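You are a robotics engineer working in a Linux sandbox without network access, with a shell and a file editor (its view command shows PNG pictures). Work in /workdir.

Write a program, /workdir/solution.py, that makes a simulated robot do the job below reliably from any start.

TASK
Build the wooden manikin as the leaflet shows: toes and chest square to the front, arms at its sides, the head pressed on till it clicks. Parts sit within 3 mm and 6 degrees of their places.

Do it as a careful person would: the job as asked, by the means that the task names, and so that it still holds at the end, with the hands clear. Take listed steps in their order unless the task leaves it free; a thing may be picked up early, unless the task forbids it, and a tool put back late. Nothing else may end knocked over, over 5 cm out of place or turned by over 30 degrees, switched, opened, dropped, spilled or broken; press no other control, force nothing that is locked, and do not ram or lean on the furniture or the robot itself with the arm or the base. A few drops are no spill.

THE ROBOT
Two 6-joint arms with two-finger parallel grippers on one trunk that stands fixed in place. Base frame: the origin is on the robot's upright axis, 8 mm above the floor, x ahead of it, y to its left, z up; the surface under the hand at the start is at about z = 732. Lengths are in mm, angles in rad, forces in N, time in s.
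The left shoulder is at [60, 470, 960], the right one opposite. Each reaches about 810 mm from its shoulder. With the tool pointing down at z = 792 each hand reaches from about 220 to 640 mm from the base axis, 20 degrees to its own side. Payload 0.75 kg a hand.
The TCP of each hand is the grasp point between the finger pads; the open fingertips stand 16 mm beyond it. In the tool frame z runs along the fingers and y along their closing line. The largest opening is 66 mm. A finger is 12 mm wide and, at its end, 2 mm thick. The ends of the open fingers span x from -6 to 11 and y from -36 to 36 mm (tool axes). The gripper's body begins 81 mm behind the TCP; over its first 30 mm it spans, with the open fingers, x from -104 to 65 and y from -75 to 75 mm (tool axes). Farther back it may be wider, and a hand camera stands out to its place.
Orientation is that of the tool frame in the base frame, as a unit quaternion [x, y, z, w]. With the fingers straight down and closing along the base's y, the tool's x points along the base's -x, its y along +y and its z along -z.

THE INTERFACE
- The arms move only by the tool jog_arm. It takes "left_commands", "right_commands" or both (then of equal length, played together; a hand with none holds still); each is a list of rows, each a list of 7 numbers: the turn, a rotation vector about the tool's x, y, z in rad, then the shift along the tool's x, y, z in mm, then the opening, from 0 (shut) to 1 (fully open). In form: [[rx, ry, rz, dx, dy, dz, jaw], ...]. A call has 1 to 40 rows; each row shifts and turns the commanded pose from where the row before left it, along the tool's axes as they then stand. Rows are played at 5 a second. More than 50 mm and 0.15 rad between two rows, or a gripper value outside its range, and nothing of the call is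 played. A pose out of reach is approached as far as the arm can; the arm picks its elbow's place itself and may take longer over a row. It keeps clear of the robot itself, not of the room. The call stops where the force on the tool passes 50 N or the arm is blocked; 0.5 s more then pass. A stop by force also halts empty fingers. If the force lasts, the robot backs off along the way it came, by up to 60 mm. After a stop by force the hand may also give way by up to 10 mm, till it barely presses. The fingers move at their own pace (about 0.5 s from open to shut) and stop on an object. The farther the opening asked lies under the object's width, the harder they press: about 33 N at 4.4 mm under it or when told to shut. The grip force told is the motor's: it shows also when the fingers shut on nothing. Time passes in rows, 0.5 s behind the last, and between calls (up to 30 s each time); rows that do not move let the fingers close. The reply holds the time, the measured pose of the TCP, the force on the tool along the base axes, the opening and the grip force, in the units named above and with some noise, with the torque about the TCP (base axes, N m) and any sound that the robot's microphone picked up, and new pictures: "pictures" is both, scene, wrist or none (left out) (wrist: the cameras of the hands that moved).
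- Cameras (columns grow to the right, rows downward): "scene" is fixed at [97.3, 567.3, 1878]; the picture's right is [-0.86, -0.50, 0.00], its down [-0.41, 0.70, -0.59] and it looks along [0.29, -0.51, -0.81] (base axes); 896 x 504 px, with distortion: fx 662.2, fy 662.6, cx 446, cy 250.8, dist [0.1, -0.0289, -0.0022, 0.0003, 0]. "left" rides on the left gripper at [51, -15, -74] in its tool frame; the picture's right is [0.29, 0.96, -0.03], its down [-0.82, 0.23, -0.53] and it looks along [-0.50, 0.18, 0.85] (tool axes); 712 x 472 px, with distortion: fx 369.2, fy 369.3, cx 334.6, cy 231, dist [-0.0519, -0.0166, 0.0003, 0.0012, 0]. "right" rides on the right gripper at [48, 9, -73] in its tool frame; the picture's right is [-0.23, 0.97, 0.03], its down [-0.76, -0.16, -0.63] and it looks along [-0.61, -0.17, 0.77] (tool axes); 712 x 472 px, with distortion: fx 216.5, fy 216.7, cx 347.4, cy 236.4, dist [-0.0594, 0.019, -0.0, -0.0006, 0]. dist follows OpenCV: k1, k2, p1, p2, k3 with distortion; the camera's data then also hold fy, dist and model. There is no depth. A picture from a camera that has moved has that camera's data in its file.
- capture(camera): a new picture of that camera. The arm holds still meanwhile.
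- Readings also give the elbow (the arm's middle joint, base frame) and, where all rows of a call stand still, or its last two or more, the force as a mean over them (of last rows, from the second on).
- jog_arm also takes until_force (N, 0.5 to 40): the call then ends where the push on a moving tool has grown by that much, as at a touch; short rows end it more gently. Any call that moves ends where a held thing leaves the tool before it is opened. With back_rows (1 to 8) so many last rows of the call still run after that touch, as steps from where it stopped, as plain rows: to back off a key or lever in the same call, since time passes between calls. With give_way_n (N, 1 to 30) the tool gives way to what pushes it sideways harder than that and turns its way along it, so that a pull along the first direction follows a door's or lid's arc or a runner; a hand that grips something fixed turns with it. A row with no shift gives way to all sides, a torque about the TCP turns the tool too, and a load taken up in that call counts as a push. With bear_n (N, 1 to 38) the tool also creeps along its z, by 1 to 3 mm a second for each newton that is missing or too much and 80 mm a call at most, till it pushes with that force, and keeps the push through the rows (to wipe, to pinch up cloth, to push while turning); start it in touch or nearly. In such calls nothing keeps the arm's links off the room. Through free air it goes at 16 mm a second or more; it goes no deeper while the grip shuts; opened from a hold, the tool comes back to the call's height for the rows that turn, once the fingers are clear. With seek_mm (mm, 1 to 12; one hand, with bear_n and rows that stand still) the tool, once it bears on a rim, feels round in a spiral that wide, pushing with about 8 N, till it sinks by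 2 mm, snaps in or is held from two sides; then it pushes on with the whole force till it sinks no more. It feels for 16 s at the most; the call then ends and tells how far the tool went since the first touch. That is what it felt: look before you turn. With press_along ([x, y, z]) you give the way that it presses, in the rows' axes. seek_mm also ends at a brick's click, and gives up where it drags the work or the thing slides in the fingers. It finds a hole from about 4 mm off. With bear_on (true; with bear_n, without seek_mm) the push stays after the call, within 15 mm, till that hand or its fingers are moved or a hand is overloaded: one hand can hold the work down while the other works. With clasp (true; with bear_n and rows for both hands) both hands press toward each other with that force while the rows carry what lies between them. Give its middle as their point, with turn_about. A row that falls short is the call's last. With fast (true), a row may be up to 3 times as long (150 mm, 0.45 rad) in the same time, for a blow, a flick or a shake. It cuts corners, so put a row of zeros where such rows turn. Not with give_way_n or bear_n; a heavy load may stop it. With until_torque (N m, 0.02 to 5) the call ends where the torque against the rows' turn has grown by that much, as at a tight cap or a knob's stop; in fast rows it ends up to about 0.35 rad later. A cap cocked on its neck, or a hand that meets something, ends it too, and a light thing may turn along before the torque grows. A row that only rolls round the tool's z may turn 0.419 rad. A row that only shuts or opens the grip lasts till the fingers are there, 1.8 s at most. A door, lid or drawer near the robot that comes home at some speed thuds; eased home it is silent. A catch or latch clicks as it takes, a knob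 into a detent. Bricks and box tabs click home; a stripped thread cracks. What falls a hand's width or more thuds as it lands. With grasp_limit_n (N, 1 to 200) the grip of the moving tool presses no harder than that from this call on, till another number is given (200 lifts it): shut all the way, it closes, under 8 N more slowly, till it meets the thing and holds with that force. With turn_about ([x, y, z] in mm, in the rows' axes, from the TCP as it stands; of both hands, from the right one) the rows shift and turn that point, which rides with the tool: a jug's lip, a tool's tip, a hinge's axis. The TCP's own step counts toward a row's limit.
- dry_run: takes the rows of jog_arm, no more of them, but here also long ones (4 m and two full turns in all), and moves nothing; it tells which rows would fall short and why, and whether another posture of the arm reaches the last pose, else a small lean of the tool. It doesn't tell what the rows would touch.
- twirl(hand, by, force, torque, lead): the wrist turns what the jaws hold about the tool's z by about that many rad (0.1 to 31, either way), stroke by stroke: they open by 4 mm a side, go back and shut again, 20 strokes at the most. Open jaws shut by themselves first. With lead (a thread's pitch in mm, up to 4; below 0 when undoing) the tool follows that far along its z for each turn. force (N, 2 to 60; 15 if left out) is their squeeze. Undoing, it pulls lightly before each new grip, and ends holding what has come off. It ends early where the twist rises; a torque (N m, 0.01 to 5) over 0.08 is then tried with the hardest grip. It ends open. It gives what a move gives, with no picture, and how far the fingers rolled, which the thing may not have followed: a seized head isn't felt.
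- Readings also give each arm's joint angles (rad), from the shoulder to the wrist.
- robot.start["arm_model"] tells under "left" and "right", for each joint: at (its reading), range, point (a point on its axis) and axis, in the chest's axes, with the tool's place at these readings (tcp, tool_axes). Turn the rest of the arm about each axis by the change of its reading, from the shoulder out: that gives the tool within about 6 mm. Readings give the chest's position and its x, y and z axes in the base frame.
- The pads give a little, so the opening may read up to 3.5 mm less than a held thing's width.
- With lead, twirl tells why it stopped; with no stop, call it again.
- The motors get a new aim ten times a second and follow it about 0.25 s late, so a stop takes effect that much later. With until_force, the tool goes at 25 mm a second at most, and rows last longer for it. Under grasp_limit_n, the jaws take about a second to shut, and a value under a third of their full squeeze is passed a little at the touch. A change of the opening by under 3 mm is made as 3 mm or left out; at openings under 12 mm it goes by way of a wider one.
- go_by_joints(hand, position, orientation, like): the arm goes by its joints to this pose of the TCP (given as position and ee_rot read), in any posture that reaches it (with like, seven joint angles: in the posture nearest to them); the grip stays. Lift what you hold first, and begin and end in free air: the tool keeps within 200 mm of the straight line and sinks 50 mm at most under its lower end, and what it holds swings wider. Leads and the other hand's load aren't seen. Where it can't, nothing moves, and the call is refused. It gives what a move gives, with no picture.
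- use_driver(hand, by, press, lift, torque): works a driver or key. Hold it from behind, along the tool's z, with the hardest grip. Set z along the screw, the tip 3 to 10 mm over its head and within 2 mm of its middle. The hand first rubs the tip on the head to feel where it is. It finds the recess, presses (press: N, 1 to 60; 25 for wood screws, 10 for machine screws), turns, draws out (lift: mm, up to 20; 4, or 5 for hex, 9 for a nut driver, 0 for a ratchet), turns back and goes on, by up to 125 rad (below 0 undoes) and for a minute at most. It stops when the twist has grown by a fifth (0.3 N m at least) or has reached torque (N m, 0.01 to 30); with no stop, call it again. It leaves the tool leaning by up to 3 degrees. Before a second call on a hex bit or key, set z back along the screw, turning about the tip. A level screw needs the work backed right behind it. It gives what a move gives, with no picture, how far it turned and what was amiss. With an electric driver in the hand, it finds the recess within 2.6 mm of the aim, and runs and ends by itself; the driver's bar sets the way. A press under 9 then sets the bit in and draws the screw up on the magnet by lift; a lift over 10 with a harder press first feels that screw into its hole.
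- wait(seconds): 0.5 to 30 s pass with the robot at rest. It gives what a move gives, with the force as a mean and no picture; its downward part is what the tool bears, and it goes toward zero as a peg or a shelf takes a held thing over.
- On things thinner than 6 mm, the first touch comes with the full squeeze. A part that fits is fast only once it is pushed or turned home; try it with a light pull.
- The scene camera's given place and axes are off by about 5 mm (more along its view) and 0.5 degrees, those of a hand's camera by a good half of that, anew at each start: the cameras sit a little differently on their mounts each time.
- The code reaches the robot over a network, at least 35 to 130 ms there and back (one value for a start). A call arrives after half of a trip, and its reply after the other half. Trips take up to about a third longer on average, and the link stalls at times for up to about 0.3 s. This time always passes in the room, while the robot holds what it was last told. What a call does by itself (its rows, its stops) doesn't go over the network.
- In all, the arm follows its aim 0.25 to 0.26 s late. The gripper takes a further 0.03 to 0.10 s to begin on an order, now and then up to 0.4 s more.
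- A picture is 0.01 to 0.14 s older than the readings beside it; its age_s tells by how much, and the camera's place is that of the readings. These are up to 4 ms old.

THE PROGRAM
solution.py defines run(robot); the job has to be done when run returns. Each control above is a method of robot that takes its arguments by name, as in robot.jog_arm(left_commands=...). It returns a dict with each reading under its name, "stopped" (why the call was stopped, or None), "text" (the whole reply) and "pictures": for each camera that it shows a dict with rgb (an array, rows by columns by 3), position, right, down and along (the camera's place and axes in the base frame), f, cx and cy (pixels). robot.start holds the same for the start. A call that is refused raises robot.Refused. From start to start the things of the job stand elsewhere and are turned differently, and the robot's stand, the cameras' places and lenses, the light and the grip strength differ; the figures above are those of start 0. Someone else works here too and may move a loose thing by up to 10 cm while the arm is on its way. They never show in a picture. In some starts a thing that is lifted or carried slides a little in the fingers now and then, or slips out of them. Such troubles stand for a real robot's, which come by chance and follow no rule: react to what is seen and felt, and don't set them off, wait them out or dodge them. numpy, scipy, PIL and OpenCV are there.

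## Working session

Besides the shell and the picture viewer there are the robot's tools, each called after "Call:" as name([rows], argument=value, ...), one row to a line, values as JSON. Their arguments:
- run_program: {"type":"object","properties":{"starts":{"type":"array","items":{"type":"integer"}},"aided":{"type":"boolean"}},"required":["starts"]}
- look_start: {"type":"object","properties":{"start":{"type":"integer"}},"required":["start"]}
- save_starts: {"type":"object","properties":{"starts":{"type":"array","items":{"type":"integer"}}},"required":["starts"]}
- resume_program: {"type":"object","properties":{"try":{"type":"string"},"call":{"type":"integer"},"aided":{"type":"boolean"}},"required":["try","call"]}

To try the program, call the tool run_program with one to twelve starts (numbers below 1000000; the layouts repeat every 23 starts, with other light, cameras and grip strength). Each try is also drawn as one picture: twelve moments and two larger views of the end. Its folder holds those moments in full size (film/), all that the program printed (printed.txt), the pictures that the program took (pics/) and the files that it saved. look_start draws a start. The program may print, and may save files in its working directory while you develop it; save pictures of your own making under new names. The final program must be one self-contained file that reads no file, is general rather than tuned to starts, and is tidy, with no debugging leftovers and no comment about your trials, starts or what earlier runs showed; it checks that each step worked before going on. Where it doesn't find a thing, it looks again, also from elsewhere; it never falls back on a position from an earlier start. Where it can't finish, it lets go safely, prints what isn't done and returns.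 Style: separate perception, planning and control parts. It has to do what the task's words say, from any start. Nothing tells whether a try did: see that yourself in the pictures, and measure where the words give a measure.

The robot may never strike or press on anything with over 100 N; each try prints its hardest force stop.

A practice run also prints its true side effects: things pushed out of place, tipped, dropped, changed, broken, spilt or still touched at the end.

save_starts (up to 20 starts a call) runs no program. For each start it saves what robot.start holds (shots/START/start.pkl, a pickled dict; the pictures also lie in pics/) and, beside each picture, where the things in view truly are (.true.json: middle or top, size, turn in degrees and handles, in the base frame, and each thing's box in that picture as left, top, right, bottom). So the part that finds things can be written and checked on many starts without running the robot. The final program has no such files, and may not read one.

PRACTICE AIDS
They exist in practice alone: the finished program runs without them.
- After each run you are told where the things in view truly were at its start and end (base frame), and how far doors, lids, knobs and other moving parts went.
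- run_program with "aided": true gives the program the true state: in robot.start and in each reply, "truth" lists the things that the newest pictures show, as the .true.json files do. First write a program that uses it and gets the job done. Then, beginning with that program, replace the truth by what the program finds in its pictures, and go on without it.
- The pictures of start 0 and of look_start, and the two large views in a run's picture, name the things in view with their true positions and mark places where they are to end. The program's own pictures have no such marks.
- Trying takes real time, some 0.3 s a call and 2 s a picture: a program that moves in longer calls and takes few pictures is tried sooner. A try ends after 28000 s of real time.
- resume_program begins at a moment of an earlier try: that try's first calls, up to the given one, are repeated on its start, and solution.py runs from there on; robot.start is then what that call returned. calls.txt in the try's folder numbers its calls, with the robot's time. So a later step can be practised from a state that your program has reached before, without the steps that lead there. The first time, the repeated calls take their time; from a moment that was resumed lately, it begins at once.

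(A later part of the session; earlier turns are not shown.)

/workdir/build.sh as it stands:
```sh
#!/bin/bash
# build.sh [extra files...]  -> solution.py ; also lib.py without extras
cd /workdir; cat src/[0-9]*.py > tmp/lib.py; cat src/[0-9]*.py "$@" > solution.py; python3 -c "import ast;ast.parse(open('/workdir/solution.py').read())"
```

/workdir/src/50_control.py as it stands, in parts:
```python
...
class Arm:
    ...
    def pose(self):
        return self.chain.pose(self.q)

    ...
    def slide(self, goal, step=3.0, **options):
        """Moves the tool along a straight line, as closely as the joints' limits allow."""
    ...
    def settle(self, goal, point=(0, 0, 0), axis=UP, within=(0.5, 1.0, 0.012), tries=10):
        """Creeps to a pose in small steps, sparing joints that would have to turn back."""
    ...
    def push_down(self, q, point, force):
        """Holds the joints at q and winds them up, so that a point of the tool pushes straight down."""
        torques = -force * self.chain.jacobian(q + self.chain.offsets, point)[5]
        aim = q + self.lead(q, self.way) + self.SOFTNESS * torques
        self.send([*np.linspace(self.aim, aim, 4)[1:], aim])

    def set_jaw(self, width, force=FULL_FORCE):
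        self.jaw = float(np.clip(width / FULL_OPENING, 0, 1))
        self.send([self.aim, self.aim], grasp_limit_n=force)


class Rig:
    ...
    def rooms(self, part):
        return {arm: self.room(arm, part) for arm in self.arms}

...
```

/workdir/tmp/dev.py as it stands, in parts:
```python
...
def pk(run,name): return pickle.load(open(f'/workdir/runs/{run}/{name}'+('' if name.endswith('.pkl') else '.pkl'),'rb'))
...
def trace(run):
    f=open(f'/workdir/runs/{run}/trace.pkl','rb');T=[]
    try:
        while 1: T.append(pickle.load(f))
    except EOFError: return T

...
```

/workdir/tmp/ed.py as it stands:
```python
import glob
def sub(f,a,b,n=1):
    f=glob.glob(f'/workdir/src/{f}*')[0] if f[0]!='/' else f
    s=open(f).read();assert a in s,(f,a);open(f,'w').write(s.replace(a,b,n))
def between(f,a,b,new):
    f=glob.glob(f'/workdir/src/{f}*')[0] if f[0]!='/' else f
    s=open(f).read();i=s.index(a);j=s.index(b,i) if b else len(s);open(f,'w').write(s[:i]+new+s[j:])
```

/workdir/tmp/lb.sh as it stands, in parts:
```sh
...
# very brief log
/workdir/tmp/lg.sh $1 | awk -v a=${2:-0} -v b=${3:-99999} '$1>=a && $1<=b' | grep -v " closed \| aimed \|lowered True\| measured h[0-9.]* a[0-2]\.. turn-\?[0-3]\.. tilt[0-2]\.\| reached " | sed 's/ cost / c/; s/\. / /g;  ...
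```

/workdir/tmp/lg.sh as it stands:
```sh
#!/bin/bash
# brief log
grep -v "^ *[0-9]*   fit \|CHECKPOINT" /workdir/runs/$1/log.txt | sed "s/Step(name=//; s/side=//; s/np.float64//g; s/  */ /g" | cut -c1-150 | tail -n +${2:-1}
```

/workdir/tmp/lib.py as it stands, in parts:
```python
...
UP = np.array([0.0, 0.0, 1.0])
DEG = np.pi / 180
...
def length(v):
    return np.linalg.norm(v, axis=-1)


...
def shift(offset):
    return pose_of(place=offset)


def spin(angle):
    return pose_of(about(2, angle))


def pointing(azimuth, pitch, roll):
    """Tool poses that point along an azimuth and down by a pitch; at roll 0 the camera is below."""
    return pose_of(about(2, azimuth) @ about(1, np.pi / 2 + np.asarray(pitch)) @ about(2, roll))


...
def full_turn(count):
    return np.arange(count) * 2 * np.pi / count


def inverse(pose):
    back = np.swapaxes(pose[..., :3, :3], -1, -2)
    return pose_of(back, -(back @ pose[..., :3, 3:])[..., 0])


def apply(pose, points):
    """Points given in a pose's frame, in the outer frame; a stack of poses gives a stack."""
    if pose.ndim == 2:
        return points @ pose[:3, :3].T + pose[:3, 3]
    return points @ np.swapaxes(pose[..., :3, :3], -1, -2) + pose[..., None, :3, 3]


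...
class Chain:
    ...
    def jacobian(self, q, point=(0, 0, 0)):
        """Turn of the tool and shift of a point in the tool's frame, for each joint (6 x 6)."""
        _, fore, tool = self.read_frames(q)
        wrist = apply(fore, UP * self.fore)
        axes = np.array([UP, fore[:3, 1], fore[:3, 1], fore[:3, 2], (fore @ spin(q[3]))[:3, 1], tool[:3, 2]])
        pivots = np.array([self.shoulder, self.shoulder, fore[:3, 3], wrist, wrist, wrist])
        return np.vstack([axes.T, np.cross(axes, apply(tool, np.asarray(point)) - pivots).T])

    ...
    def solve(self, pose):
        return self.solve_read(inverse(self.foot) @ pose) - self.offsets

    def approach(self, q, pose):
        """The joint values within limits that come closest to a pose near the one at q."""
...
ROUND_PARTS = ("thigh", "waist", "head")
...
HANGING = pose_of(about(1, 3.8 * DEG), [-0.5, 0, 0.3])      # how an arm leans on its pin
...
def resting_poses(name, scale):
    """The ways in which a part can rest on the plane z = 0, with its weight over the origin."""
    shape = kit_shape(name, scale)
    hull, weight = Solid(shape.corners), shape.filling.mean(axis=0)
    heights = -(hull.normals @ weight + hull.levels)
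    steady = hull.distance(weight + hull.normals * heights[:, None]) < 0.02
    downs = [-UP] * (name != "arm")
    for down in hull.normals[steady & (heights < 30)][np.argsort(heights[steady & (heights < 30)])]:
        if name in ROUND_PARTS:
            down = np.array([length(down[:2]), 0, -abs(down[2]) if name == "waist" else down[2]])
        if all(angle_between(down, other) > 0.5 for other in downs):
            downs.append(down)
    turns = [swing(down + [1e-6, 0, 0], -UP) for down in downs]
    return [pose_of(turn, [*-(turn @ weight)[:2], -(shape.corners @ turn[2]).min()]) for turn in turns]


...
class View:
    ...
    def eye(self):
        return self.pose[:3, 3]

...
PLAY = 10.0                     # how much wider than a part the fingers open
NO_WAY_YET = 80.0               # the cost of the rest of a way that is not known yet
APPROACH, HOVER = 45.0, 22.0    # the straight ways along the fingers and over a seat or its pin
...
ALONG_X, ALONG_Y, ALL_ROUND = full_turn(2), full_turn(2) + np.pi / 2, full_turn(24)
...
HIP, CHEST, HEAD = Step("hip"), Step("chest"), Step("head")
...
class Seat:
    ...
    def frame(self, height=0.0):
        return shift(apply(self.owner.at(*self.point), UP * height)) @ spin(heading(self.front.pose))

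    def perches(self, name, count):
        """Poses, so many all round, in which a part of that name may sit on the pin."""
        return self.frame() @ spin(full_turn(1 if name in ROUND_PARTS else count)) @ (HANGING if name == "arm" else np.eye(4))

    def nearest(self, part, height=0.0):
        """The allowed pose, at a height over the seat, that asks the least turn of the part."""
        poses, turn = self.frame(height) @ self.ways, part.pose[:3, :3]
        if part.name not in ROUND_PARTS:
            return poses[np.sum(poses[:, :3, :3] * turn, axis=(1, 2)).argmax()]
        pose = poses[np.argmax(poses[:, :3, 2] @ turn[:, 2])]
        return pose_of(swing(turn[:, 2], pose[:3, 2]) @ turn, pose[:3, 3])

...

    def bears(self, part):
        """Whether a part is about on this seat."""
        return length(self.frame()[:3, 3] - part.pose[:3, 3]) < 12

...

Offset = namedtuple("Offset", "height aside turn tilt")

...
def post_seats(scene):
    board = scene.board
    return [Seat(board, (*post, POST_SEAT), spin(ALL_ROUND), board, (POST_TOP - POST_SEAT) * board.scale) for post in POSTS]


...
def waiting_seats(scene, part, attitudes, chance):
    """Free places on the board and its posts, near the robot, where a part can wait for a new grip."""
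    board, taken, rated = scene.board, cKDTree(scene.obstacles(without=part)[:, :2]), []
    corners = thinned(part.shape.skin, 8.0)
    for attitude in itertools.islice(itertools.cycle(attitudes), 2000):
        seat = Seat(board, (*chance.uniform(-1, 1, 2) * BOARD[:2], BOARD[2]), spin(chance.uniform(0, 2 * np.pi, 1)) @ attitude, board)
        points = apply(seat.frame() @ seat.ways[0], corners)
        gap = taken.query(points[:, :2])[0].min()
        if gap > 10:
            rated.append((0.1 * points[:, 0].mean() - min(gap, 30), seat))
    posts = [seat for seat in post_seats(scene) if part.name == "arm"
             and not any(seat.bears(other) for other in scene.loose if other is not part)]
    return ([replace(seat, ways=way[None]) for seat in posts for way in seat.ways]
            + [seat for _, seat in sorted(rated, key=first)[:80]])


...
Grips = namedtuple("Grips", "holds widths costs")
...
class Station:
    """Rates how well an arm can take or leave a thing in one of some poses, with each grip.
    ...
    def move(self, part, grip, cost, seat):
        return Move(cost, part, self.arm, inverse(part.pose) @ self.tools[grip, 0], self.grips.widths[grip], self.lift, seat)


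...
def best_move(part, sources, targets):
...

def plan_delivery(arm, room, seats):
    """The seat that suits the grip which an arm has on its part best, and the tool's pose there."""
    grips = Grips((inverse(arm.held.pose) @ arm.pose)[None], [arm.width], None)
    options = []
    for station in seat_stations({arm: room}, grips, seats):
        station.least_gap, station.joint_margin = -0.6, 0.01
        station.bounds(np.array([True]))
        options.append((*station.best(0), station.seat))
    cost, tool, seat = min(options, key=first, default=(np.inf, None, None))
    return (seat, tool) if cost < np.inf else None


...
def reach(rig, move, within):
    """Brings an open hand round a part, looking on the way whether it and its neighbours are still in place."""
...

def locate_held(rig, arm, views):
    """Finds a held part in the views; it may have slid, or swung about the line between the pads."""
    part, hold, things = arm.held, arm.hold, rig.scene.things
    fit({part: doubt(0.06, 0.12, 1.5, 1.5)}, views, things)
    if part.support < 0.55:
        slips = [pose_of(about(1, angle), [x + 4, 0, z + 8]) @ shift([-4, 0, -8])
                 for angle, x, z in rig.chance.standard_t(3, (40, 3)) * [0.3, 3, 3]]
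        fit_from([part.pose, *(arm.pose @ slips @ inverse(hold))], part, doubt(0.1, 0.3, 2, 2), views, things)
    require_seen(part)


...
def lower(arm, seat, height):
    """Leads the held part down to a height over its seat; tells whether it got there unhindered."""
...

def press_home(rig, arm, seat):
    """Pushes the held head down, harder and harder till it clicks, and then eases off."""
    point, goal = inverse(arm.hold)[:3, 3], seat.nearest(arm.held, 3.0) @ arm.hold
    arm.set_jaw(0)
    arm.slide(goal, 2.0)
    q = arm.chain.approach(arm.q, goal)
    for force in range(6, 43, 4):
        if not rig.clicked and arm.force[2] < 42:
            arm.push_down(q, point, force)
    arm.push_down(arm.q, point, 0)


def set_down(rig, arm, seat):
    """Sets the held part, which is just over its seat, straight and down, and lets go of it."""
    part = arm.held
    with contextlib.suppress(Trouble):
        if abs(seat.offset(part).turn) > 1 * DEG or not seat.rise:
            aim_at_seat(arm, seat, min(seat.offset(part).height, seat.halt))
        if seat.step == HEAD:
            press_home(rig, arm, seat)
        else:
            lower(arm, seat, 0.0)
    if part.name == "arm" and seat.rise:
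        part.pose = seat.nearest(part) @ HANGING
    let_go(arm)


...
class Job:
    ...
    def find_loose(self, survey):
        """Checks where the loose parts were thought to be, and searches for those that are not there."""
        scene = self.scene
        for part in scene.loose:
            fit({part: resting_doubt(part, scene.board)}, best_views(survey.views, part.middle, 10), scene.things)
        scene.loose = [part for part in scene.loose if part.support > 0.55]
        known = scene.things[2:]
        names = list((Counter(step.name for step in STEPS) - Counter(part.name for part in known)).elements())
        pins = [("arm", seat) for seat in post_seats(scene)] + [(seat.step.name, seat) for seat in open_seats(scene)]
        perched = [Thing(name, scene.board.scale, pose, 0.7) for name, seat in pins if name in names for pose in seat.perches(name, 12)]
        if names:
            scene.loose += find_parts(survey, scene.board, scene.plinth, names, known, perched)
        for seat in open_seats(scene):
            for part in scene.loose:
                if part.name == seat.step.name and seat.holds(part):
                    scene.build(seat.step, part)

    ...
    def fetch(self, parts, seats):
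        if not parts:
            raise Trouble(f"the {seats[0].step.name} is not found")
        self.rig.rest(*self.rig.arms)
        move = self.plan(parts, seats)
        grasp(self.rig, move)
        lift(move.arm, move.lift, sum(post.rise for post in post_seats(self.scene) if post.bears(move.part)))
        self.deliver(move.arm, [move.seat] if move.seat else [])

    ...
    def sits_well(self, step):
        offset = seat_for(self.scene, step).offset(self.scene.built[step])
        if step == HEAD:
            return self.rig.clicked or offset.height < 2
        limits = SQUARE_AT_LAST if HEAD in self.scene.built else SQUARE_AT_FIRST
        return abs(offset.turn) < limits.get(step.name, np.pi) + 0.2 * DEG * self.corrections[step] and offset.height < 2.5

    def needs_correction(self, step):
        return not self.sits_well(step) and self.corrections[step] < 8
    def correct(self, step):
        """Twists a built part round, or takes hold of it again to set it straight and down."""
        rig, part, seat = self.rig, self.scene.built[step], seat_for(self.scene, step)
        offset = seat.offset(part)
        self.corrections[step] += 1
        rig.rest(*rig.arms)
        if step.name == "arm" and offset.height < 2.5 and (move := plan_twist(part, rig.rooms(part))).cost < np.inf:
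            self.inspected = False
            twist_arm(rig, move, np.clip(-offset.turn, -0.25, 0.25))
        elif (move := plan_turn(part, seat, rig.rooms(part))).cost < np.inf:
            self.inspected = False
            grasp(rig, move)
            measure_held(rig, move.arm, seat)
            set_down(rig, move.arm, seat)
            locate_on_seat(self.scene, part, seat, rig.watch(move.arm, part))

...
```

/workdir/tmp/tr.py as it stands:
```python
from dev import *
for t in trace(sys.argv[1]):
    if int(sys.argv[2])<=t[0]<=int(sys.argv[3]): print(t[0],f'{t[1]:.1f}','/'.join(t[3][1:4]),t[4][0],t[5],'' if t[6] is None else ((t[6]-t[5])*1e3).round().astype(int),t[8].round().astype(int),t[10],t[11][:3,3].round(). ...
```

```bash
cd /workdir/tmp && sed -i 's/| reached "/| reached \\| fit_from 21 "/' lb.sh && cat lb.sh && ./lb.sh 041_start220; ./lb.sh 041_start222
```

```text
#!/bin/bash
# very brief log
/workdir/tmp/lg.sh $1 | awk -v a=${2:-0} -v b=${3:-99999} '$1>=a && $1<=b' | grep -v " closed \| aimed \|lowered True\| measured h[0-9.]* a[0-2]\.. turn-\?[0-3]\.. tilt[0-2]\.\| reached \| fit_from 21 " | sed 's/ cost / c/; s/\. / /g; s/\.\]/]/' | cut -c1-130
 94 FOUND thigh0.78 thigh0.80 waist0.72 chest0.64 arm0.62 shin0.61 shin0.63 arm0.62 hip0.64 head0.60
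 180 FOUND thigh0.77 thigh0.80 waist0.72 chest0.64 arm0.65 shin0.64 shin0.66 arm0.63 hip0.63 head0.63
 182 GRASP plinth right c0.1 w25.8 at [ 325 -197 749] dir [ 0.15 -0.01 -0.99] -> [ 154.94 -128.08 10 ]
 230 GRASP shin right c2.1 w15.7 at [406 68 775] dir [ 0.49 0.11 -0.86] -> 'shin', -1)
 293 PLACED shin -1 h0.5 a0.7 turn-3.7 tilt0.2 476s 
 293 CORRECT shin -1 h0.5 a0.7 turn-3.7 tilt0.2 
 296 GRASP shin right c0.1 w15.7 at [ 352 -208 792] dir [-0.62 0.14 -0.77] -> 'shin', -1)
 320 fit_from 41 shin 0.56 219
 320 measured h0.3 a0.6 turn-7.3 tilt1.5 rise 124.41
 341 GRASP shin right c2.6 w15.7 at [ 443 -161 775] dir [-0.04 0.49 -0.87] -> 'shin', 1)
 398 PLACED shin 1 h1.1 a0.6 turn3.4 tilt0.2 703s 
 415 CORRECT shin 1 h1.2 a0.7 turn5.0 tilt0.7 
 415 GRASP shin right c2.3 w15.7 at [ 330 -205 792] dir [ 0.48 -0.17 -0.86] -> 'shin', 1)
 456 INSPECTED False shin+ -0.8, shin- 0.2 
 474 INSPECTED True shin+ 1.8, shin- 1.6 
 474 GRASP thigh right c0.9 w20.3 at [618 -92 764] dir [ 0.38 0.33 -0.87] -> 'thigh', -1)
 531 PLACED thigh -1 h0.4 a0.9 turn0.0 tilt0.2 1007s 
 534 GRASP arm left c2.9 w14.1 at [577 129 855] dir [ 0.13 -0.86 -0.49] -> ((-15.034466350618391), (-61.20997986212877), 10.0)
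 568 measured h26.3 a2.3 turn0.0 tilt5.4 rise 0.00
 590 TROUBLE no hand can take the thigh fetch plan
 644 FOUND thigh0.83 waist0.68 chest0.64 arm0.63 arm0.62 hip0.61 head0.66
 644 GRASP thigh left c16.4 w20.2 at [647 124 765] dir [ 0.59 -0.63 -0.5 ] -> ((-87.45494002778081), (-29.7393434564787), 10.0)
 696 GRASP thigh right c0.6 w20.3 at [452 16 774] dir [ 0.13 0.31 -0.94] -> 'thigh', 1)
 753 PLACED thigh 1 h0.5 a0.7 turn0.0 tilt0.8 1389s 
 756 GRASP hip right c4.0 w28.6 at [354 -88 757] dir [ 0.63 -0.08 -0.77] -> 'hip', 0)
 810 PLACED hip 0 h0.2 a0.4 turn0.3 tilt0.2 1473s 
 813 GRASP waist left c14.6 w20.6 at [452 82 748] dir [-0.03 0.02 -1 ] -> ((-156.70414019528096), (-87.50715969196025), 10.0)
 863 GRASP waist right c6.1 w20.6 at [402 89 749] dir [ 0.28 0.21 -0.94] -> 'waist', 0)
 918 PLACED waist 0 h-0.7 a0.2 turn0.0 tilt0.6 1680s 
 921 GRASP chest right c0.1 w26.9 at [328 61 755] dir [ 0.3 0.16 -0.94] -> 'chest', 0)
 978 PLACED chest 0 h-0.4 a1.0 turn-0.0 tilt1.1 1795s 
 981 GRASP arm left c12.3 w14.1 at [412 -17 758] dir [ 0.17 -0.01 -0.99] -> None
1011 GRASP arm right c5.2 w10.4 at [ 410 93 1058] dir [-0.16 0.96 -0.21] -> 'arm', -1)
1045 measured h28.7 a1.0 turn4.9 tilt5.4 rise 15.83
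1066 PLACED arm -1 h0.6 a1.1 turn0.9 tilt3.8 1977s 
1069 GRASP arm right c1.5 w11.7 at [ 525 -246 856] dir [ 0.02 0.35 -0.94] -> 'arm', 1)
1101 fit_from 41 arm 0.62 271
1114 measured h28.0 a1.6 turn11.5 tilt2.1 rise 15.83
1150 PLACED arm 1 h0.5 a0.9 turn-9.8 tilt4.1 2143s 
1153 GRASP head right c4.3 w24.6 at [ 525 -194 753] dir [-0.23 0.15 -0.96] -> 'head', 0)
1215 TROUBLE the head is not seen where it should be fetch deliver locate_on_seat require_seen
1272 PLACED head 0 h6.0 a0.9 turn0.0 tilt4.3 2476s 
1272 FOUND
1310 CORRECT arm -1 h0.4 a0.7 turn4.7 tilt4.0 
1310 TWIST right -4.73 c3.8 dir [-0.22 -0 -0.97] [-0 -1 -0]
1331 CORRECT arm 1 h0.6 a0.5 turn-24.3 tilt4.0 
1334 TWIST right 14.32 c6.5 dir [-0.22 0 -0.97] [-0 -1 0]
1354 CORRECT head 0 h6.5 a0.4 turn0.0 tilt3.7 
1357 GRASP head right c0.0 w24.6 at [ 342 -204 992] dir [-0.05 -0.03 -1 ] -> 'head', 0)
1406 TROUBLE the head is not seen where it should be inspect correct locate_on_seat require_seen
1463 FOUND
1501 fit_from 1 head 0.13 565
1501 TROUBLE the head is no longer on the figure inspect
1558 FOUND
1558 TROUBLE the head is not found fetch
1612 FOUND head0.41
1612 GRASP head right c0.0 w24.6 at [ 340 -209 987] dir [ 0.07 0.07 -0.99] -> 'head', 0)
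1642 TROUBLE the hip is not seen where it should be fetch deliver put thread measure_held locate_on_seat require_seen
1646 SOUND heard: thud
1648 lowered False h73.4 a6.6 turn0.0 tilt1.9 [-0.2 -0.7 15.7]
1653 END 3286s
 94 FOUND thigh0.76 waist0.72 hip0.76 thigh0.69 shin0.66 arm0.63 shin0.58 arm0.62 head0.57 chest0.59
 180 FOUND thigh0.77 waist0.74 hip0.77 thigh0.69 shin0.69 arm0.66 shin0.60 arm0.62 head0.59 chest0.60
 180 GRASP plinth left c0.2 w25.2 at [ 334 -137 748] dir [ 0.28 -0.45 -0.85] -> [ 47.96 -115.91 10 ]
 210 measured h1.1 a8.7 turn-2.1 tilt0.8 rise 0.00
 221 lowered False h6.6 a4.5 turn0.5 tilt0.8 [-5 9.1 -6.2]
 236 GRASP plinth left c0.2 w25.2 at [ 370 -109 752] dir [ 0.17 -0.47 -0.87] -> [ 29.73 -80.27 10 ]
 269 measured h0.8 a8.2 turn-1.1 tilt0.8 rise 0.00
 275 lowered False h5.1 a3.8 turn-0.1 tilt0.6 [-6.1 8.2 -5.2]
 290 GRASP shin right c1.0 w15.4 at [405 30 776] dir [ 0.49 0.07 -0.87] -> 'shin', 1)
 354 PLACED shin 1 h0.4 a0.6 turn-4.2 tilt0.3 584s 
 354 CORRECT shin 1 h0.4 a0.6 turn-4.2 tilt0.3 
 357 GRASP shin right c1.2 w15.4 at [390 -89 793] dir [ 0.48 -0.13 -0.86] -> 'shin', 1)
 381 measured h1.2 a0.9 turn-16.7 tilt1.7 rise 121.56
 403 GRASP shin left c18.0 w23.3 at [626 120 740] dir [ 0.29 -0.48 -0.82] -> None
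 431 fit_from 41 shin 0.36 139
 431 TROUBLE the shin is not seen where it should be fetch deliver locate_held require_seen
 444 fit_from 41 shin 0.29 63
 444 TROUBLE the shin is not seen where it should be deliver locate_held require_seen
 450 lowered False h10.8 a5.4 turn0.1 tilt1.2 [-4.6 5.4 12.6]
 508 FOUND thigh0.80 waist0.72 hip0.74 thigh0.71 arm0.62 arm0.67 head0.67 chest0.58 shin0.54
 508 GRASP shin left c17.8 w14.7 at [435 -9 751] dir [ 0.09 -0.2 -0.98] -> None
 536 measured h21.1 a0.7 turn0.2 tilt3.0 rise 0.00
 559 GRASP shin left c18.0 w14.7 at [414 15 750] dir [ 0.2 -0.1 -0.98] -> None
 588 measured h15.0 a2.5 turn0.6 tilt8.0 rise 0.00
 617 GRASP shin left c17.4 w36.6 at [337 118 750] dir [ 0.03 0.04 -1 ] -> None
 646 GRASP shin right c2.8 w14.3 at [ 357 -98 1146] dir [ 0.2 0.61 -0.77] -> 'shin', -1)
 710 PLACED shin -1 h0.2 a0.3 turn-0.1 tilt0.2 1245s 
 728 INSPECTED True shin+ -1.4, shin- 0.9 
 728 GRASP thigh left c1.3 w19.9 at [423 125 774] dir [ 0.41 0.5 -0.76] -> 'thigh', 1)
 757 measured h79.2 a1.4 turn0.0 tilt3.2 rise 69.08
 788 PLACED thigh 1 h0.7 a0.3 turn0.0 tilt0.2 1365s 
 791 GRASP thigh right c0.6 w19.9 at [ 570 -343 765] dir [-0 0.01 -1 ] -> 'thigh', -1)
 853 PLACED thigh -1 h0.1 a0.2 turn-0.0 tilt0.2 1452s 
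 856 GRASP hip right c7.6 w28.1 at [290 183 748] dir [-0.2 0.74 -0.64] -> 'hip', 0)
 885 measured h26.6 a0.9 turn-4.0 tilt0.2 rise 14.72
 908 PLACED hip 0 h0.2 a0.8 turn-1.6 tilt0.5 1532s 
 911 GRASP waist left c8.9 w20.2 at [364 157 750] dir [-0.47 0.14 -0.87] -> 'waist', 0)
 940 measured h84.5 a1.4 turn0.0 tilt5.9 rise 70.11
 965 lowered False h67.1 a0.6 turn0.0 tilt0.3 [ 7.5 -10.3 1.3]
 998 PLACED waist 0 h-1.0 a0.4 turn0.0 tilt0.7 1741s 
1001 GRASP chest left c6.1 w54.8 at [525 63 766] dir [ 0.93 0.16 -0.35] -> 'chest', 0)
1015 STOP stopped in row 1 (left hand): the held thing left the tool; the commanded pose is now the measured one
1015 TROUBLE the left arm stopped in row 1 (left hand): the held thing left the tool; the commanded pose is now the measured one f
1077 FOUND arm0.62 arm0.63 head0.63 chest0.57
1077 GRASP chest left c11.8 w32.8 at [527 54 755] dir [-0.01 -0.18 -0.98] -> 'chest', 0)
1112 fit_from 41 chest 0.56 422
1112 measured h73.0 a2.8 turn6.2 tilt2.5 rise 56.19
1137 PLACED chest 0 h-0.5 a0.3 turn0.9 tilt0.7 1990s 
1140 GRASP arm left c9.8 w13.8 at [521 167 854] dir [ 0.07 -0.49 -0.87] -> None
1184 GRASP arm right c4.8 w10.0 at [ 309 134 1018] dir [-0.09 0.66 -0.75] -> 'arm', 1)
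1237 PLACED arm 1 h0.6 a0.6 turn0.2 tilt4.2 2188s 
1240 GRASP arm right c3.4 w13.8 at [ 559 -201 855] dir [ 0 0 -1.] -> 'arm', -1)
1310 PLACED arm -1 h-0.2 a0.6 turn0.6 tilt3.7 2341s 
1313 GRASP head right c5.4 w24.0 at [ 556 -147 754] dir [ 0.09 -0.14 -0.99] -> 'head', 0)
1350 SOUND heard: snap
1363 PLACED head 0 h-0.2 a0.4 turn-0.0 tilt0.4 2536s 
1404 INSPECTED True arm+ -2.1, arm- 0.7, chest -0.6, shin+ -0.3, shin- 0.9 
1404 END 2613s
```

```bash
cd /workdir/tmp && awk '$1>=1153 && $1<=1216' ../runs/041_start220/log.txt | cut -c1-190; python3 tr.py 041_start220 1180 1206 | grep -v " l \["; cat sf.py
```

```text
1153 GRASP head right cost 4.3 w24.6 at [ 525. -194.  753.] dir [-0.23  0.15 -0.96] -> Step(name='head', side=0)
1160   fit 133 reach rr head s0.82 n161 r[ 2.3 -2.7  0.3] d[-0.9  0.5  1.8]
1164   fit 134 reach rrr head s0.82 n249 r[ 0.1 -0.1 -0. ] d[-0.1 -0.   0.3]
1167  closed 23.10 err [ 1.01 -0.38 -0.12]
1170   fit 135 has_slipped r head s0.61 n69 r[ 0.3 -0.6 -0.3] d[-0.5 -0.2  0. ]
1182   fit 136 locate_held rll head s0.82 n195 r[-0.9  0.4  2.4] d[-0.3  0.2  0.5]
1182   fit 137 locate_on_seat rll plinth s0.82 n319 r[ 0.  0. -0.] d[-0.4  0.4 -0.1]
1182   fit 138 locate_on_seat rll head s0.81 n191 r[0.2 0.  0.3] d[ 0.1 -0.   0.2] hip s0.59 n218 r[-0.  -0.3  2.2] d[-0.4 -0.3 -0. ]
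1182  measured h23.0 a0.8 turn-0.0 tilt1.3 rise 11.47
1184  aimed h13.7 a0.2 turn-0.0 tilt0.1
1188  lowered True h9.4 a0.3 turn0.0 tilt0.4 [ 2.  -0.2  6.6]
1190   fit 139 has_slipped r head s0.80 n66 r[-0.3 -0.6  0.1] d[ 0.3 -0.3  0.2]
1215   fit 140 locate_on_seat rll plinth s0.86 n357 r[ 0.  0. -0.] d[-0.5 -0.3 -0. ]
1215   fit 141 locate_on_seat rll head s0.15 n160 r[ 0.7 -0.  -0.9] d[ 1.  -2.9 -2.2] hip s0.60 n196 r[-0.2 -0.2  0.6] d[-0.9  0.7  0.1]
1215 TROUBLE the head is not seen where it should be fetch deliver locate_on_seat require_seen
1183 2282.5 follow/slide/aim_at_seat r [0.23 0.4  1.8  1.17 1.79 0.8 ] [-1 -1  2 10  1 -6] [1 1 1] 23.1 [ 349 -215 1000]
1184 2283.4 follow/settle/aim_at_seat r [0.23 0.4  1.81 1.18 1.79 0.8 ] [-2 -1 -1  8  8 -5] [1 0 2] 23.1 [ 348 -214 1000]
1185 2284.5 follow/slide/lower r [0.23 0.41 1.81 1.18 1.79 0.79] [-2 -2  3  1 -6 -7] [-1  0  3] 23.1 [ 348 -215  997]
1186 2285.3 follow/slide/lower r [0.23 0.41 1.81 1.18 1.79 0.78] [-2  0  5  3  2 -4] [0 1 5] 23.1 [ 348 -214  997]
1187 2286.2 follow/slide/lower r [0.23 0.41 1.81 1.18 1.79 0.78] [-2  1  6  2  1  4] [2 0 4] 23.1 [ 348 -214  997]
1188 2287.0 follow/slide/lower r [0.23 0.41 1.81 1.18 1.79 0.79] [-1  1  3 -8 -6 -1] [2 0 7] 23.1 [ 348 -214  996]
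1191 2289.4 set_jaw/press_home/set_down r [0.23 0.41 1.81 1.18 1.79 0.79] [-1  1  3 -8 -6 -4] [0 0 6] 22.7 [ 348 -214  996]
1192 2290.8 follow/slide/press_home r [0.23 0.41 1.81 1.18 1.79 0.77] [ -2   8   5 -10 -11  -6] [ 0  0 10] 22.7 [ 348 -214  995]
1193 2292.3 push_down/press_home/set_down r [0.23 0.42 1.82 1.18 1.78 0.76] [ -2   6   7 -16 -10   2] [ 2  2 10] 22.5 [ 349 -214  991]
1194 2293.9 push_down/press_home/set_down r [0.23 0.42 1.82 1.18 1.77 0.76] [ -2  11   8 -24 -10   3] [ 2  1 14] 22.5 [ 350 -213  990]
1195 2295.4 push_down/press_home/set_down r [0.23 0.42 1.82 1.18 1.77 0.76] [ -2  13   8 -29 -13   3] [ 3  2 15] 22.3 [ 349 -214  987]
1196 2297.3 push_down/press_home/set_down r [0.23 0.45 1.83 1.14 1.75 0.76] [-1 -8  1  3  5  3] [2 0 1] 12.2 [ 347 -217  969]
1197 2298.8 push_down/press_home/set_down r [0.23 0.45 1.84 1.14 1.75 0.76] [-1 -2 -1  2  3  3] [2 0 2] 12.2 [ 346 -217  967]
1198 2300.3 push_down/press_home/set_down r [0.23 0.45 1.84 1.14 1.75 0.76] [-1  0  2 -5 -4  3] [0 1 5] 12.0 [ 346 -217  966]
1199 2301.7 push_down/press_home/set_down r [0.23 0.45 1.84 1.14 1.75 0.76] [  1   6   5 -11  -9   4] [2 1 8] 12.0 [ 346 -218  966]
1200 2303.2 push_down/press_home/set_down r [0.22 0.45 1.84 1.14 1.75 0.76] [  3  11   8 -18 -12   3] [ 4  0 12] 12.0 [ 347 -218  966]
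1201 2304.7 push_down/press_home/set_down r [0.22 0.46 1.84 1.14 1.75 0.76] [  4  15  11 -25 -18   6] [ 1  0 16] 12.0 [ 347 -218  966]
1202 2306.2 push_down/press_home/set_down r [0.22 0.46 1.84 1.14 1.75 0.76] [  4  20  13 -32 -22   9] [ 4  1 20] 11.8 [ 348 -218  966]
1203 2307.6 push_down/press_home/set_down r [0.22 0.46 1.84 1.15 1.74 0.75] [-2 -4  0 -8 -3  4] [3 0 7] 11.8 [ 348 -218  966]
1204 2308.7 set_jaw/let_go/set_down r [0.22 0.46 1.84 1.14 1.74 0.75] [-2 -4  0 -6 -3  5] [2 0 6] 22.7 [ 348 -218  965]
1205 2312.8 follow/slide/let_go r [0.13 0.48 1.75 1.08 1.83 0.77] [ -4  -4 -16   1   8   8] [-5 -1  1] 22.9 [ 373 -254  973]
from dev import *
# sf.py run n1 n2 ... [h=half] [k=zoom] [raw=1]
o=dict(a.split('=') for a in sys.argv if '=' in a);h=float(o.get('h',45));k=float(o.get('k',3.4));rows=[]
for n in [a for a in sys.argv[2:] if '=' not in a]:
    d,b,V,others,_=getfit(sys.argv[1],n);T=list(d)
    rows.append([cv2.resize(v.rgb[...,::-1],(400,265),interpolation=cv2.INTER_AREA) if 'raw' in o else label(overlay(v,T,c=T[0].middle+UP*float(o.get('z',0)),half=(h,h),k=k),f'{n} {v.side} {length(v.eye-T[0].middle):.0f}') for v in V])
grid(rows)
```

View /workdir/runs/041_start220/film.png

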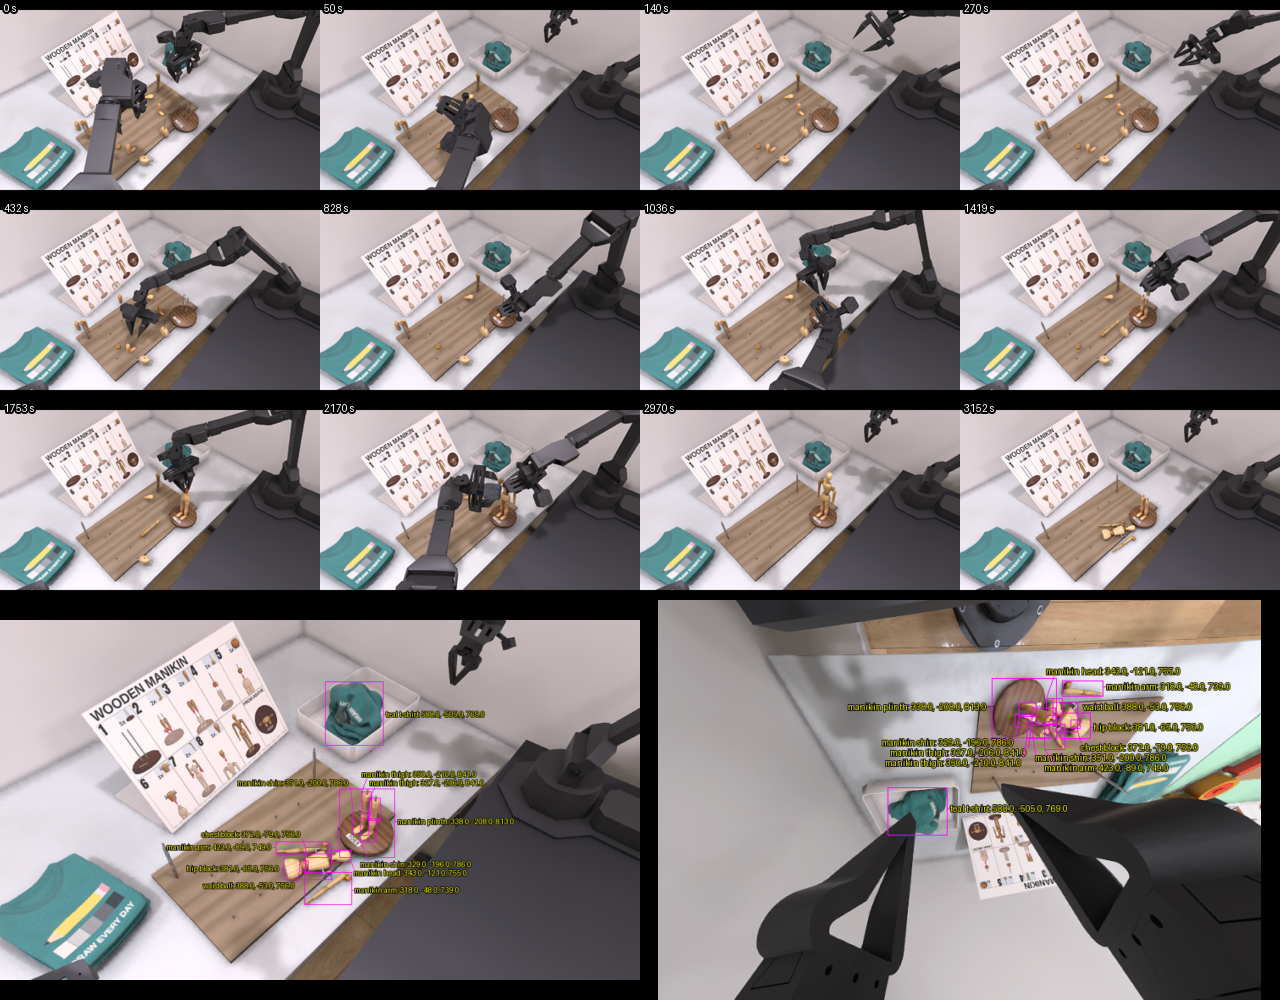

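```bash
cd /workdir/tmp && cat > e45.py <<'EOF'
from ed import *
between('42_','    def bears(self','Offset = ','''    def holds(self, part, play=2.5):
        """Whether the seat's pin is in the part's bore, as far as a measurement with that play tells."""
        offset = self.offset(part)
        return -1.5 - play < offset.height < self.rise - 5.5 + play and offset.aside < play and abs(part.pose[2, 2]) > 0.95


''')
sub('42_','seat.bears(other)','seat.holds(other, ROUGH)')
sub('60_','post.bears(move.part)','post.holds(move.part, ROUGH)')
sub('60_','part.name == seat.step.name and seat.holds(part)','part.name == seat.step.name and seat.holds(part, ROUGH)')
sub('42_','''NO_WAY_YET = 80.0 ''','''ROUGH = 6.0                     # how far off a place that was seen from afar may be
CROWN = 43.0                    # the height on the head from which the fingers come down on it
NO_WAY_YET = 80.0 ''')
sub('42_','''        return self.frame() @ spin(full_turn(1 if name in ROUND_PARTS else count)) @ (HANGING if name == "arm" else np.eye(4))
''','''        if name in ROUND_PARTS:
            return np.array([self.frame(height) for height in (0, 4, 8)])
        return self.frame() @ spin(full_turn(count)) @ (HANGING if name == "arm" else np.eye(4))
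''')
sub('42_','''def plan_delivery(''','''def plan_press(head, rooms):
    """A pose in which the ends or the sides of the fingers lie level on both sides of the head's crown."""
    ledges = [(90 * DEG, 0, (4, 0, 15.5)), (22 * DEG, np.pi, (-6.4, 0, 3.5)), (13.5 * DEG, 0, (12.4, 0, 3.5))]
    holds = np.concatenate([pointing(ALL_ROUND, pitch, roll) @ shift(np.negative(point)) for pitch, roll, point in ledges])
    grips = Grips(holds, np.full(len(holds), 18.5 * head.scale), np.zeros(len(holds)))
    stations = [Station(arm, room, grips, shift([head.pose[:3, 3] + UP * CROWN * head.scale]), 10.0) for arm, room in rooms.items()]
    return best_move(head, stations, stations)


def plan_delivery(''')
between('52_','def press_home','def set_down','')
sub('52_','''        if seat.step == HEAD:
            press_home(rig, arm, seat)
        else:
            lower(arm, seat, 0.0)
''','''        lower(arm, seat, 4.0 if seat.step == HEAD else 0.0)
''')
sub('52_','''def locate_held(''','''def press_head(rig, move):
    """Sets the fingers astride the head and pushes it down, harder and harder till it clicks."""
    arm, head = move.arm, move.part
    over_mouth = shift(-head.pose[:3, 3]) @ head.pose @ move.hold
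    reach(rig, move, (2.0, 2.0, 0.05))
    start = shift(head.pose[:3, 3]) @ over_mouth
    point, goal = apply(inverse(over_mouth), UP * CROWN * head.scale), shift(-9 * UP) @ start
    arm.settle(start, point, within=(0.5, 1.5, 0.02))
    arm.set_jaw(move.width)
    with contextlib.suppress(Trouble):
        arm.slide(goal, 2.0)
        q = arm.chain.approach(arm.q, goal)
        for force in range(6, 47, 4):
            if not rig.clicked and arm.force[2] < 42 and length((arm.pose - goal)[:3, 3]) < 12:
                arm.push_down(q, point, force)
    arm.push_down(arm.q, point, 0)
    arm.set_jaw(move.width + 1.5 * PLAY)
    arm.slide(shift(5 * UP) @ start)
    arm.slide(arm.pose @ shift(-UP * APPROACH))


def locate_held(''')
sub('60_','''        """Twists a built part round, or takes hold of it again to set it straight and down."""''','''        """Presses the head on, twists an arm round, or takes hold of a part again to set it straight and down."""''')
sub('60_','''        if step.name == "arm" and offset.height < 2.5 and''','''        if step == HEAD:
            if (move := plan_press(part, rig.rooms(part))).cost < np.inf:
                self.inspected = False
                press_head(rig, move)
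                part.pose = seat.nearest(part) if rig.clicked else part.pose
        elif step.name == "arm" and offset.height < 2.5 and''')
EOF
python3 e45.py && cd .. && ./build.sh src/dev.py && cd tmp && python3 - <<'EOF'
from dev import *
for r,c in (('041_start220','ck1272'),('039_start209','ck998'),('041_start222','ck1363'),('037_start14','ck1066'),('036_start8','ck1315')):
    j=pk(r,c);h=j.scene.built[HEAD];m=plan_press(h,j.rig.rooms(h));print(m.arm.side,m.cost,(h.pose@m.hold)[:3,2],(h.pose@m.hold)[:3,0],m.arm.chain.solve(h.pose@m.hold))
    j=pk(r,'scene');print([np.round(s.offset(p)[:2],1) for s in post_seats(j.scene) for p in j.scene.loose if p.name=='arm' and s.offset(p).aside<30])
EOF
./tr.py 2>/dev/null; python3 tr.py 041_start222 192 232 | grep " l \[" | cut -c1-170 | head -30
```

```text
right 0.00023805487482984794 [-0.  0. -1.] [ 0.71 -0.71 -0.  ] [ 0.76  0.09  1.58 -0.02  1.5  -1.64]
[array([1.1, 0.8]), array([2.1, 0.7])]
right 0.2534272509026528 [ 0. -0. -1.] [ 0.26  0.97 -0.  ] [0.89 0.41 1.07 0.06 1.69 2.65]
[array([1.2, 0.8]), array([1. , 0.8])]
right 1.0411428555551128 [-0.66  0.66 -0.37] [-0.26  0.26  0.93] [0.5  0.72 1.09 1.14 1.72 1.22]
[array([1.7, 1. ]), array([1.9, 0.9])]
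right 1.1704303433473777 [-0.46  0.8  -0.37] [-0.19  0.32  0.93] [0.58 0.58 1.21 1.21 1.45 1.35]
[array([1. , 0.7]), array([1.6, 1.7])]
right 0.0013764581120035073 [-0. -0. -1.] [ 0.87 -0.5   0.  ] [ 0.96  0.35  1.16  0.04  1.63 -1.68]
[]
192 345.5 follow/slide/reach l [-1.19  0.88  0.96  0.15  0.8   0.01] [  2 -14  -1   3 -11   3] [-4  7  0] 35.0 [ 321 -141  862]
193 346.4 follow/settle/reach l [-1.19  0.88  0.96  0.15  0.8   0.01] [  2 -10  -3  -8  -6   5] [-1  3  1] 35.0 [ 321 -141  862]
194 347.2 follow/settle/reach l [-1.19  0.88  0.95  0.14  0.81  0.01] [  2 -11  -4   1  -1  -1] [-4  8  0] 35.0 [ 320 -140  859]
195 348.2 follow/settle/reach l [-1.19  0.88  0.95  0.14  0.81  0.01] [  0 -11  -7  11  -2  -9] [-2  7  0] 35.0 [ 321 -140  859]
196 349.4 set_jaw/grasp/fetch l [-1.19  0.88  0.95  0.14  0.81  0.01] [  0 -11  -7   7  -1  -3] [-3  7  1] 25.6 [ 322 -140  859]
197 352.0 follow/slide/lift l [-1.18  0.88  0.91  0.12  0.87  0.03] [   2 -102  -20    6    0   -3] [  4 -12 -10] 25.6 [ 320 -139  868]
198 353.1 has_slipped/deliver/fetch l [-1.18  0.88  0.91  0.12  0.87  0.03] [   2 -102  -20    6    0   -3] [  5 -12 -10] 25.6 [ 320 -139  868]
200 355.1 follow/travel/go l [-1.06  0.87  0.93 -0.09  0.89  0.22] [  14 -114    1   -2    2    2] [  8 -21  -6] 25.6 [ 361 -111  862]
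201 356.2 watch/measure_held/put l [-1.06  0.87  0.93 -0.1   0.89  0.22] [  14 -113    1    0    2    1] [  9 -21  -6] 25.6 [ 361 -111  863]
204 363.9 look_at/watch/measure_held l [-1.06  0.87  0.93 -0.1   0.89  0.22] [  13 -113    1    0    2    1] [  8 -20  -7] 25.6 [ 361 -111  863]
207 371.5 look_at/watch/measure_held l [-1.06  0.87  0.93 -0.1   0.89  0.22] [  12 -113    1    0    2    1] [  8 -20  -7] 25.6 [ 362 -111  862]
211 377.9 follow/slide/aim_at_seat l [-1.05  0.87  0.94 -0.06  0.87  0.18] [  0 -85   3   1 -12  -4] [  6 -12  -7] 25.6 [ 371 -107  862]
212 378.8 follow/settle/aim_at_seat l [-1.05  0.87  0.95 -0.06  0.87  0.18] [  1 -82  -1 -13  -6   9] [  8 -12  -7] 25.6 [ 371 -107  862]
213 379.6 follow/settle/aim_at_seat l [-1.05  0.87  0.95 -0.07  0.87  0.19] [  1 -82   0 -10  -7   2] [  8 -12  -6] 25.6 [ 369 -107  862]
214 380.5 follow/settle/aim_at_seat l [-1.05  0.86  0.95 -0.08  0.87  0.19] [  1 -81   0  -3  -6 -11] [  7 -12  -7] 25.6 [ 369 -107  863]
215 381.3 follow/settle/aim_at_seat l [-1.05  0.86  0.96 -0.08  0.87  0.19] [  1 -81   2  -2  -7   6] [  8 -13  -6] 25.6 [ 369 -106  863]
216 382.1 follow/settle/aim_at_seat l [-1.05  0.86  0.96 -0.08  0.87  0.21] [  1 -81   3   0  -8  -2] [ 4 -8 -8] 25.6 [ 369 -107  863]
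217 382.9 follow/settle/aim_at_seat l [-1.05  0.86  0.96 -0.07  0.87  0.19] [  2 -77  -2   0 -10  -2] [ 4 -7 -9] 25.6 [ 369 -106  863]
218 383.8 follow/settle/aim_at_seat l [-1.05  0.86  0.96 -0.07  0.86  0.19] [  2 -76  -5   0  -6  -5] [  5 -12  -6] 25.6 [ 370 -106  863]
219 384.6 follow/settle/aim_at_seat l [-1.05  0.86  0.97 -0.08  0.86  0.19] [  1 -75  -7   3  -2 -11] [  7 -13  -6] 25.6 [ 370 -106  863]
220 385.4 follow/settle/aim_at_seat l [-1.05  0.86  0.97 -0.08  0.86  0.19] [  1 -74  -6   4  -4 -12] [  5 -10  -7] 25.6 [ 370 -105  863]
221 386.7 follow/slide/lower l [-1.06  0.86  0.94 -0.06  0.87  0.17] [ -2 -22 -15   1  -3   3] [-5  9 -6] 25.6 [ 370 -109  868]
222 387.9 set_jaw/let_go/set_down l [-1.06  0.86  0.94 -0.06  0.87  0.17] [ -2 -22 -14  -1  -3   2] [-3  6 -1] 36.7 [ 370 -109  869]
223 391.7 follow/slide/let_go l [-1.05  0.72  1.07 -0.07  0.88  0.18] [  1 -48  -3   3  10  -3] [ 4 -8 -1] 36.7 [362 -89 910]
224 392.9 watch/deliver/fetch l [-1.05  0.72  1.07 -0.07  0.88  0.18] [  0 -48  -3   3   8  -3] [ 3 -7 -1] 36.7 [362 -89 910]
227 398.1 look_at/watch/deliver l [-1.05  0.72  1.07 -0.07  0.88  0.18] [  0 -48  -3   3   8  -3] [ 4 -7 -1] 36.7 [362 -89 910]
230 402.9 look_at/watch/deliver l [-1.05  0.72  1.07 -0.07  0.88  0.18] [  0 -48  -3   3   8  -3] [ 4 -7 -1] 36.7 [362 -89 910]
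```

```bash
cd /workdir/tmp && cat > s12.py <<'EOF'
from dev import *
def show(run,a,b,side,ck='scene'):
    ch=[x for x in pk(run if ck=='scene' else ck,'scene').rig.arms if x.side==side][0].chain
    for t in trace(run):
        if a<=t[0]<=b and t[4]==side and t[6] is not None and t[3][1] in('follow','push_down','set_jaw'):
            q=t[5];tau=ch.jacobian(q).T@np.r_[np.array(t[9])*1e3,t[8]]/1e3
            print(t[0],t[3][3],q[1:3].round(3),((t[6]-q)*1e3).round()[[1,2,4]],tau[[1,2,4]],round(6.4*np.sin(q[1]+ch.crank)+3.4*np.sin(q[1]+q[2]),2),t[11][2,3].round(1))
show('041_start222',195,212,'left');show('041_start222',220,223,'left');print()
show('039_start209',195,211,'right');print()
show('040_start220',195,236,'right','039_start220')
EOF
python3 s12.py; grep -n "GRASP arm\|STOP" ../runs/037_start2/log.txt | cut -c1-100
```

```text
195 reach [0.88 0.95] [-11.  -7.  -2.] [0.6  1.67 1.2 ] 8.92 859.4
196 fetch [0.88 0.95] [-11.  -7.  -1.] [0.34 1.54 1.21] 8.92 859.5
197 lift [0.88 0.91] [-102.  -20.    0.] [ 5.42  0.85 -1.28] 8.95 867.7
200 go [0.88 0.93] [-114.    1.    2.] [ 1.45 -3.38 -3.52] 8.92 862.5
211 aim_at_seat [0.87 0.94] [-85.   3. -12.] [ 3.1  -0.7  -1.72] 8.91 862.3
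212 aim_at_seat [0.87 0.95] [-82.  -1.  -6.] [ 3.   -0.98 -1.9 ] 8.9 862.2
220 aim_at_seat [0.86 0.97] [-74.  -6.  -4.] [ 3.41 -0.12 -1.23] 8.86 862.8
221 lower [0.86 0.94] [-22. -15.  -3.] [4.9  4.8  2.27] 8.89 868.0
222 set_down [0.86 0.94] [-22. -14.  -3.] [1.66 2.29 1.42] 8.89 868.6
223 let_go [0.72 1.07] [-48.  -3.  10.] [ 0.21 -1.73 -1.54] 8.4 909.7

195 reach [0.46 1.51] [-2. -0. -3.] [-0.33 -0.47 -0.11] 7.03 892.7
196 fetch [0.46 1.51] [-4.  1. -4.] [-1.58 -0.65 -0.01] 7.04 892.2
197 lift [0.45 1.48] [-65. -20.   5.] [ 5.26  2.95 -0.36] 7.04 906.6
200 go [0.51 1.38] [-14. -23.   5.] [3.95 4.28 1.34] 7.38 906.3
211 aim_at_seat [0.52 1.41] [-13.   3. -21.] [-4.18 -1.58  0.85] 7.38 893.1

195 reach [0.18 2.02] [ 2.  2. -3.] [-0.87 -0.84 -0.09] 5.1 870.9
196 _run [0.18 2.02] [-1. -2. -3.] [-0.74 -0.46  0.11] 5.1 868.9
197 run [0.18 2.02] [-1. -2. -3.] [-1.3  -1.07 -0.03] 5.1 868.9
198 run [0.18 2.02] [-39. -12.  -6.] [3.64 3.09 0.38] 5.12 869.4
202 run [0.18 2.02] [-42. -15.  -6.] [3.79 2.83 0.3 ] 5.12 869.4
206 run [0.18 2.02] [-45. -13.  -6.] [3.5  2.6  0.19] 5.12 870.6
210 run [0.18 2.02] [-48. -16.  -2.] [ 3.44  1.98 -0.11] 5.12 870.7
214 run [0.18 2.02] [-49. -18.  -2.] [3.31 2.11 0.05] 5.11 871.4
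218 run [0.18 2.01] [-52. -15.  -6.] [ 3.75  2.34 -0.12] 5.12 872.7
222 run [0.18 2.01] [-51. -16.  -4.] [ 3.61  2.02 -0.09] 5.11 874.9
226 run [0.17 2.01] [-50. -15.  -5.] [3.86 2.88 0.21] 5.1 877.0
230 run [0.17 2.  ] [-48. -17.   0.] [ 3.29  1.2  -0.48] 5.08 879.2
161: 745 GRASP arm right cost 19.7 w12.4 at [530. 142. 875.] dir [ 0.22  0.87 -0.45] -> (np.float64(
166: 764 STOP stopped in row 5 (right hand): the arm was blocked; the commanded pose is now the meas
170: 778 STOP stopped in row 5 (right hand): the arm was blocked; the commanded pose is now the meas
175: 845 GRASP arm right cost 0.9 w12.5 at [ 519. -274.  876.] dir [ 0.01  0.25 -0.97] -> Step(name=
```

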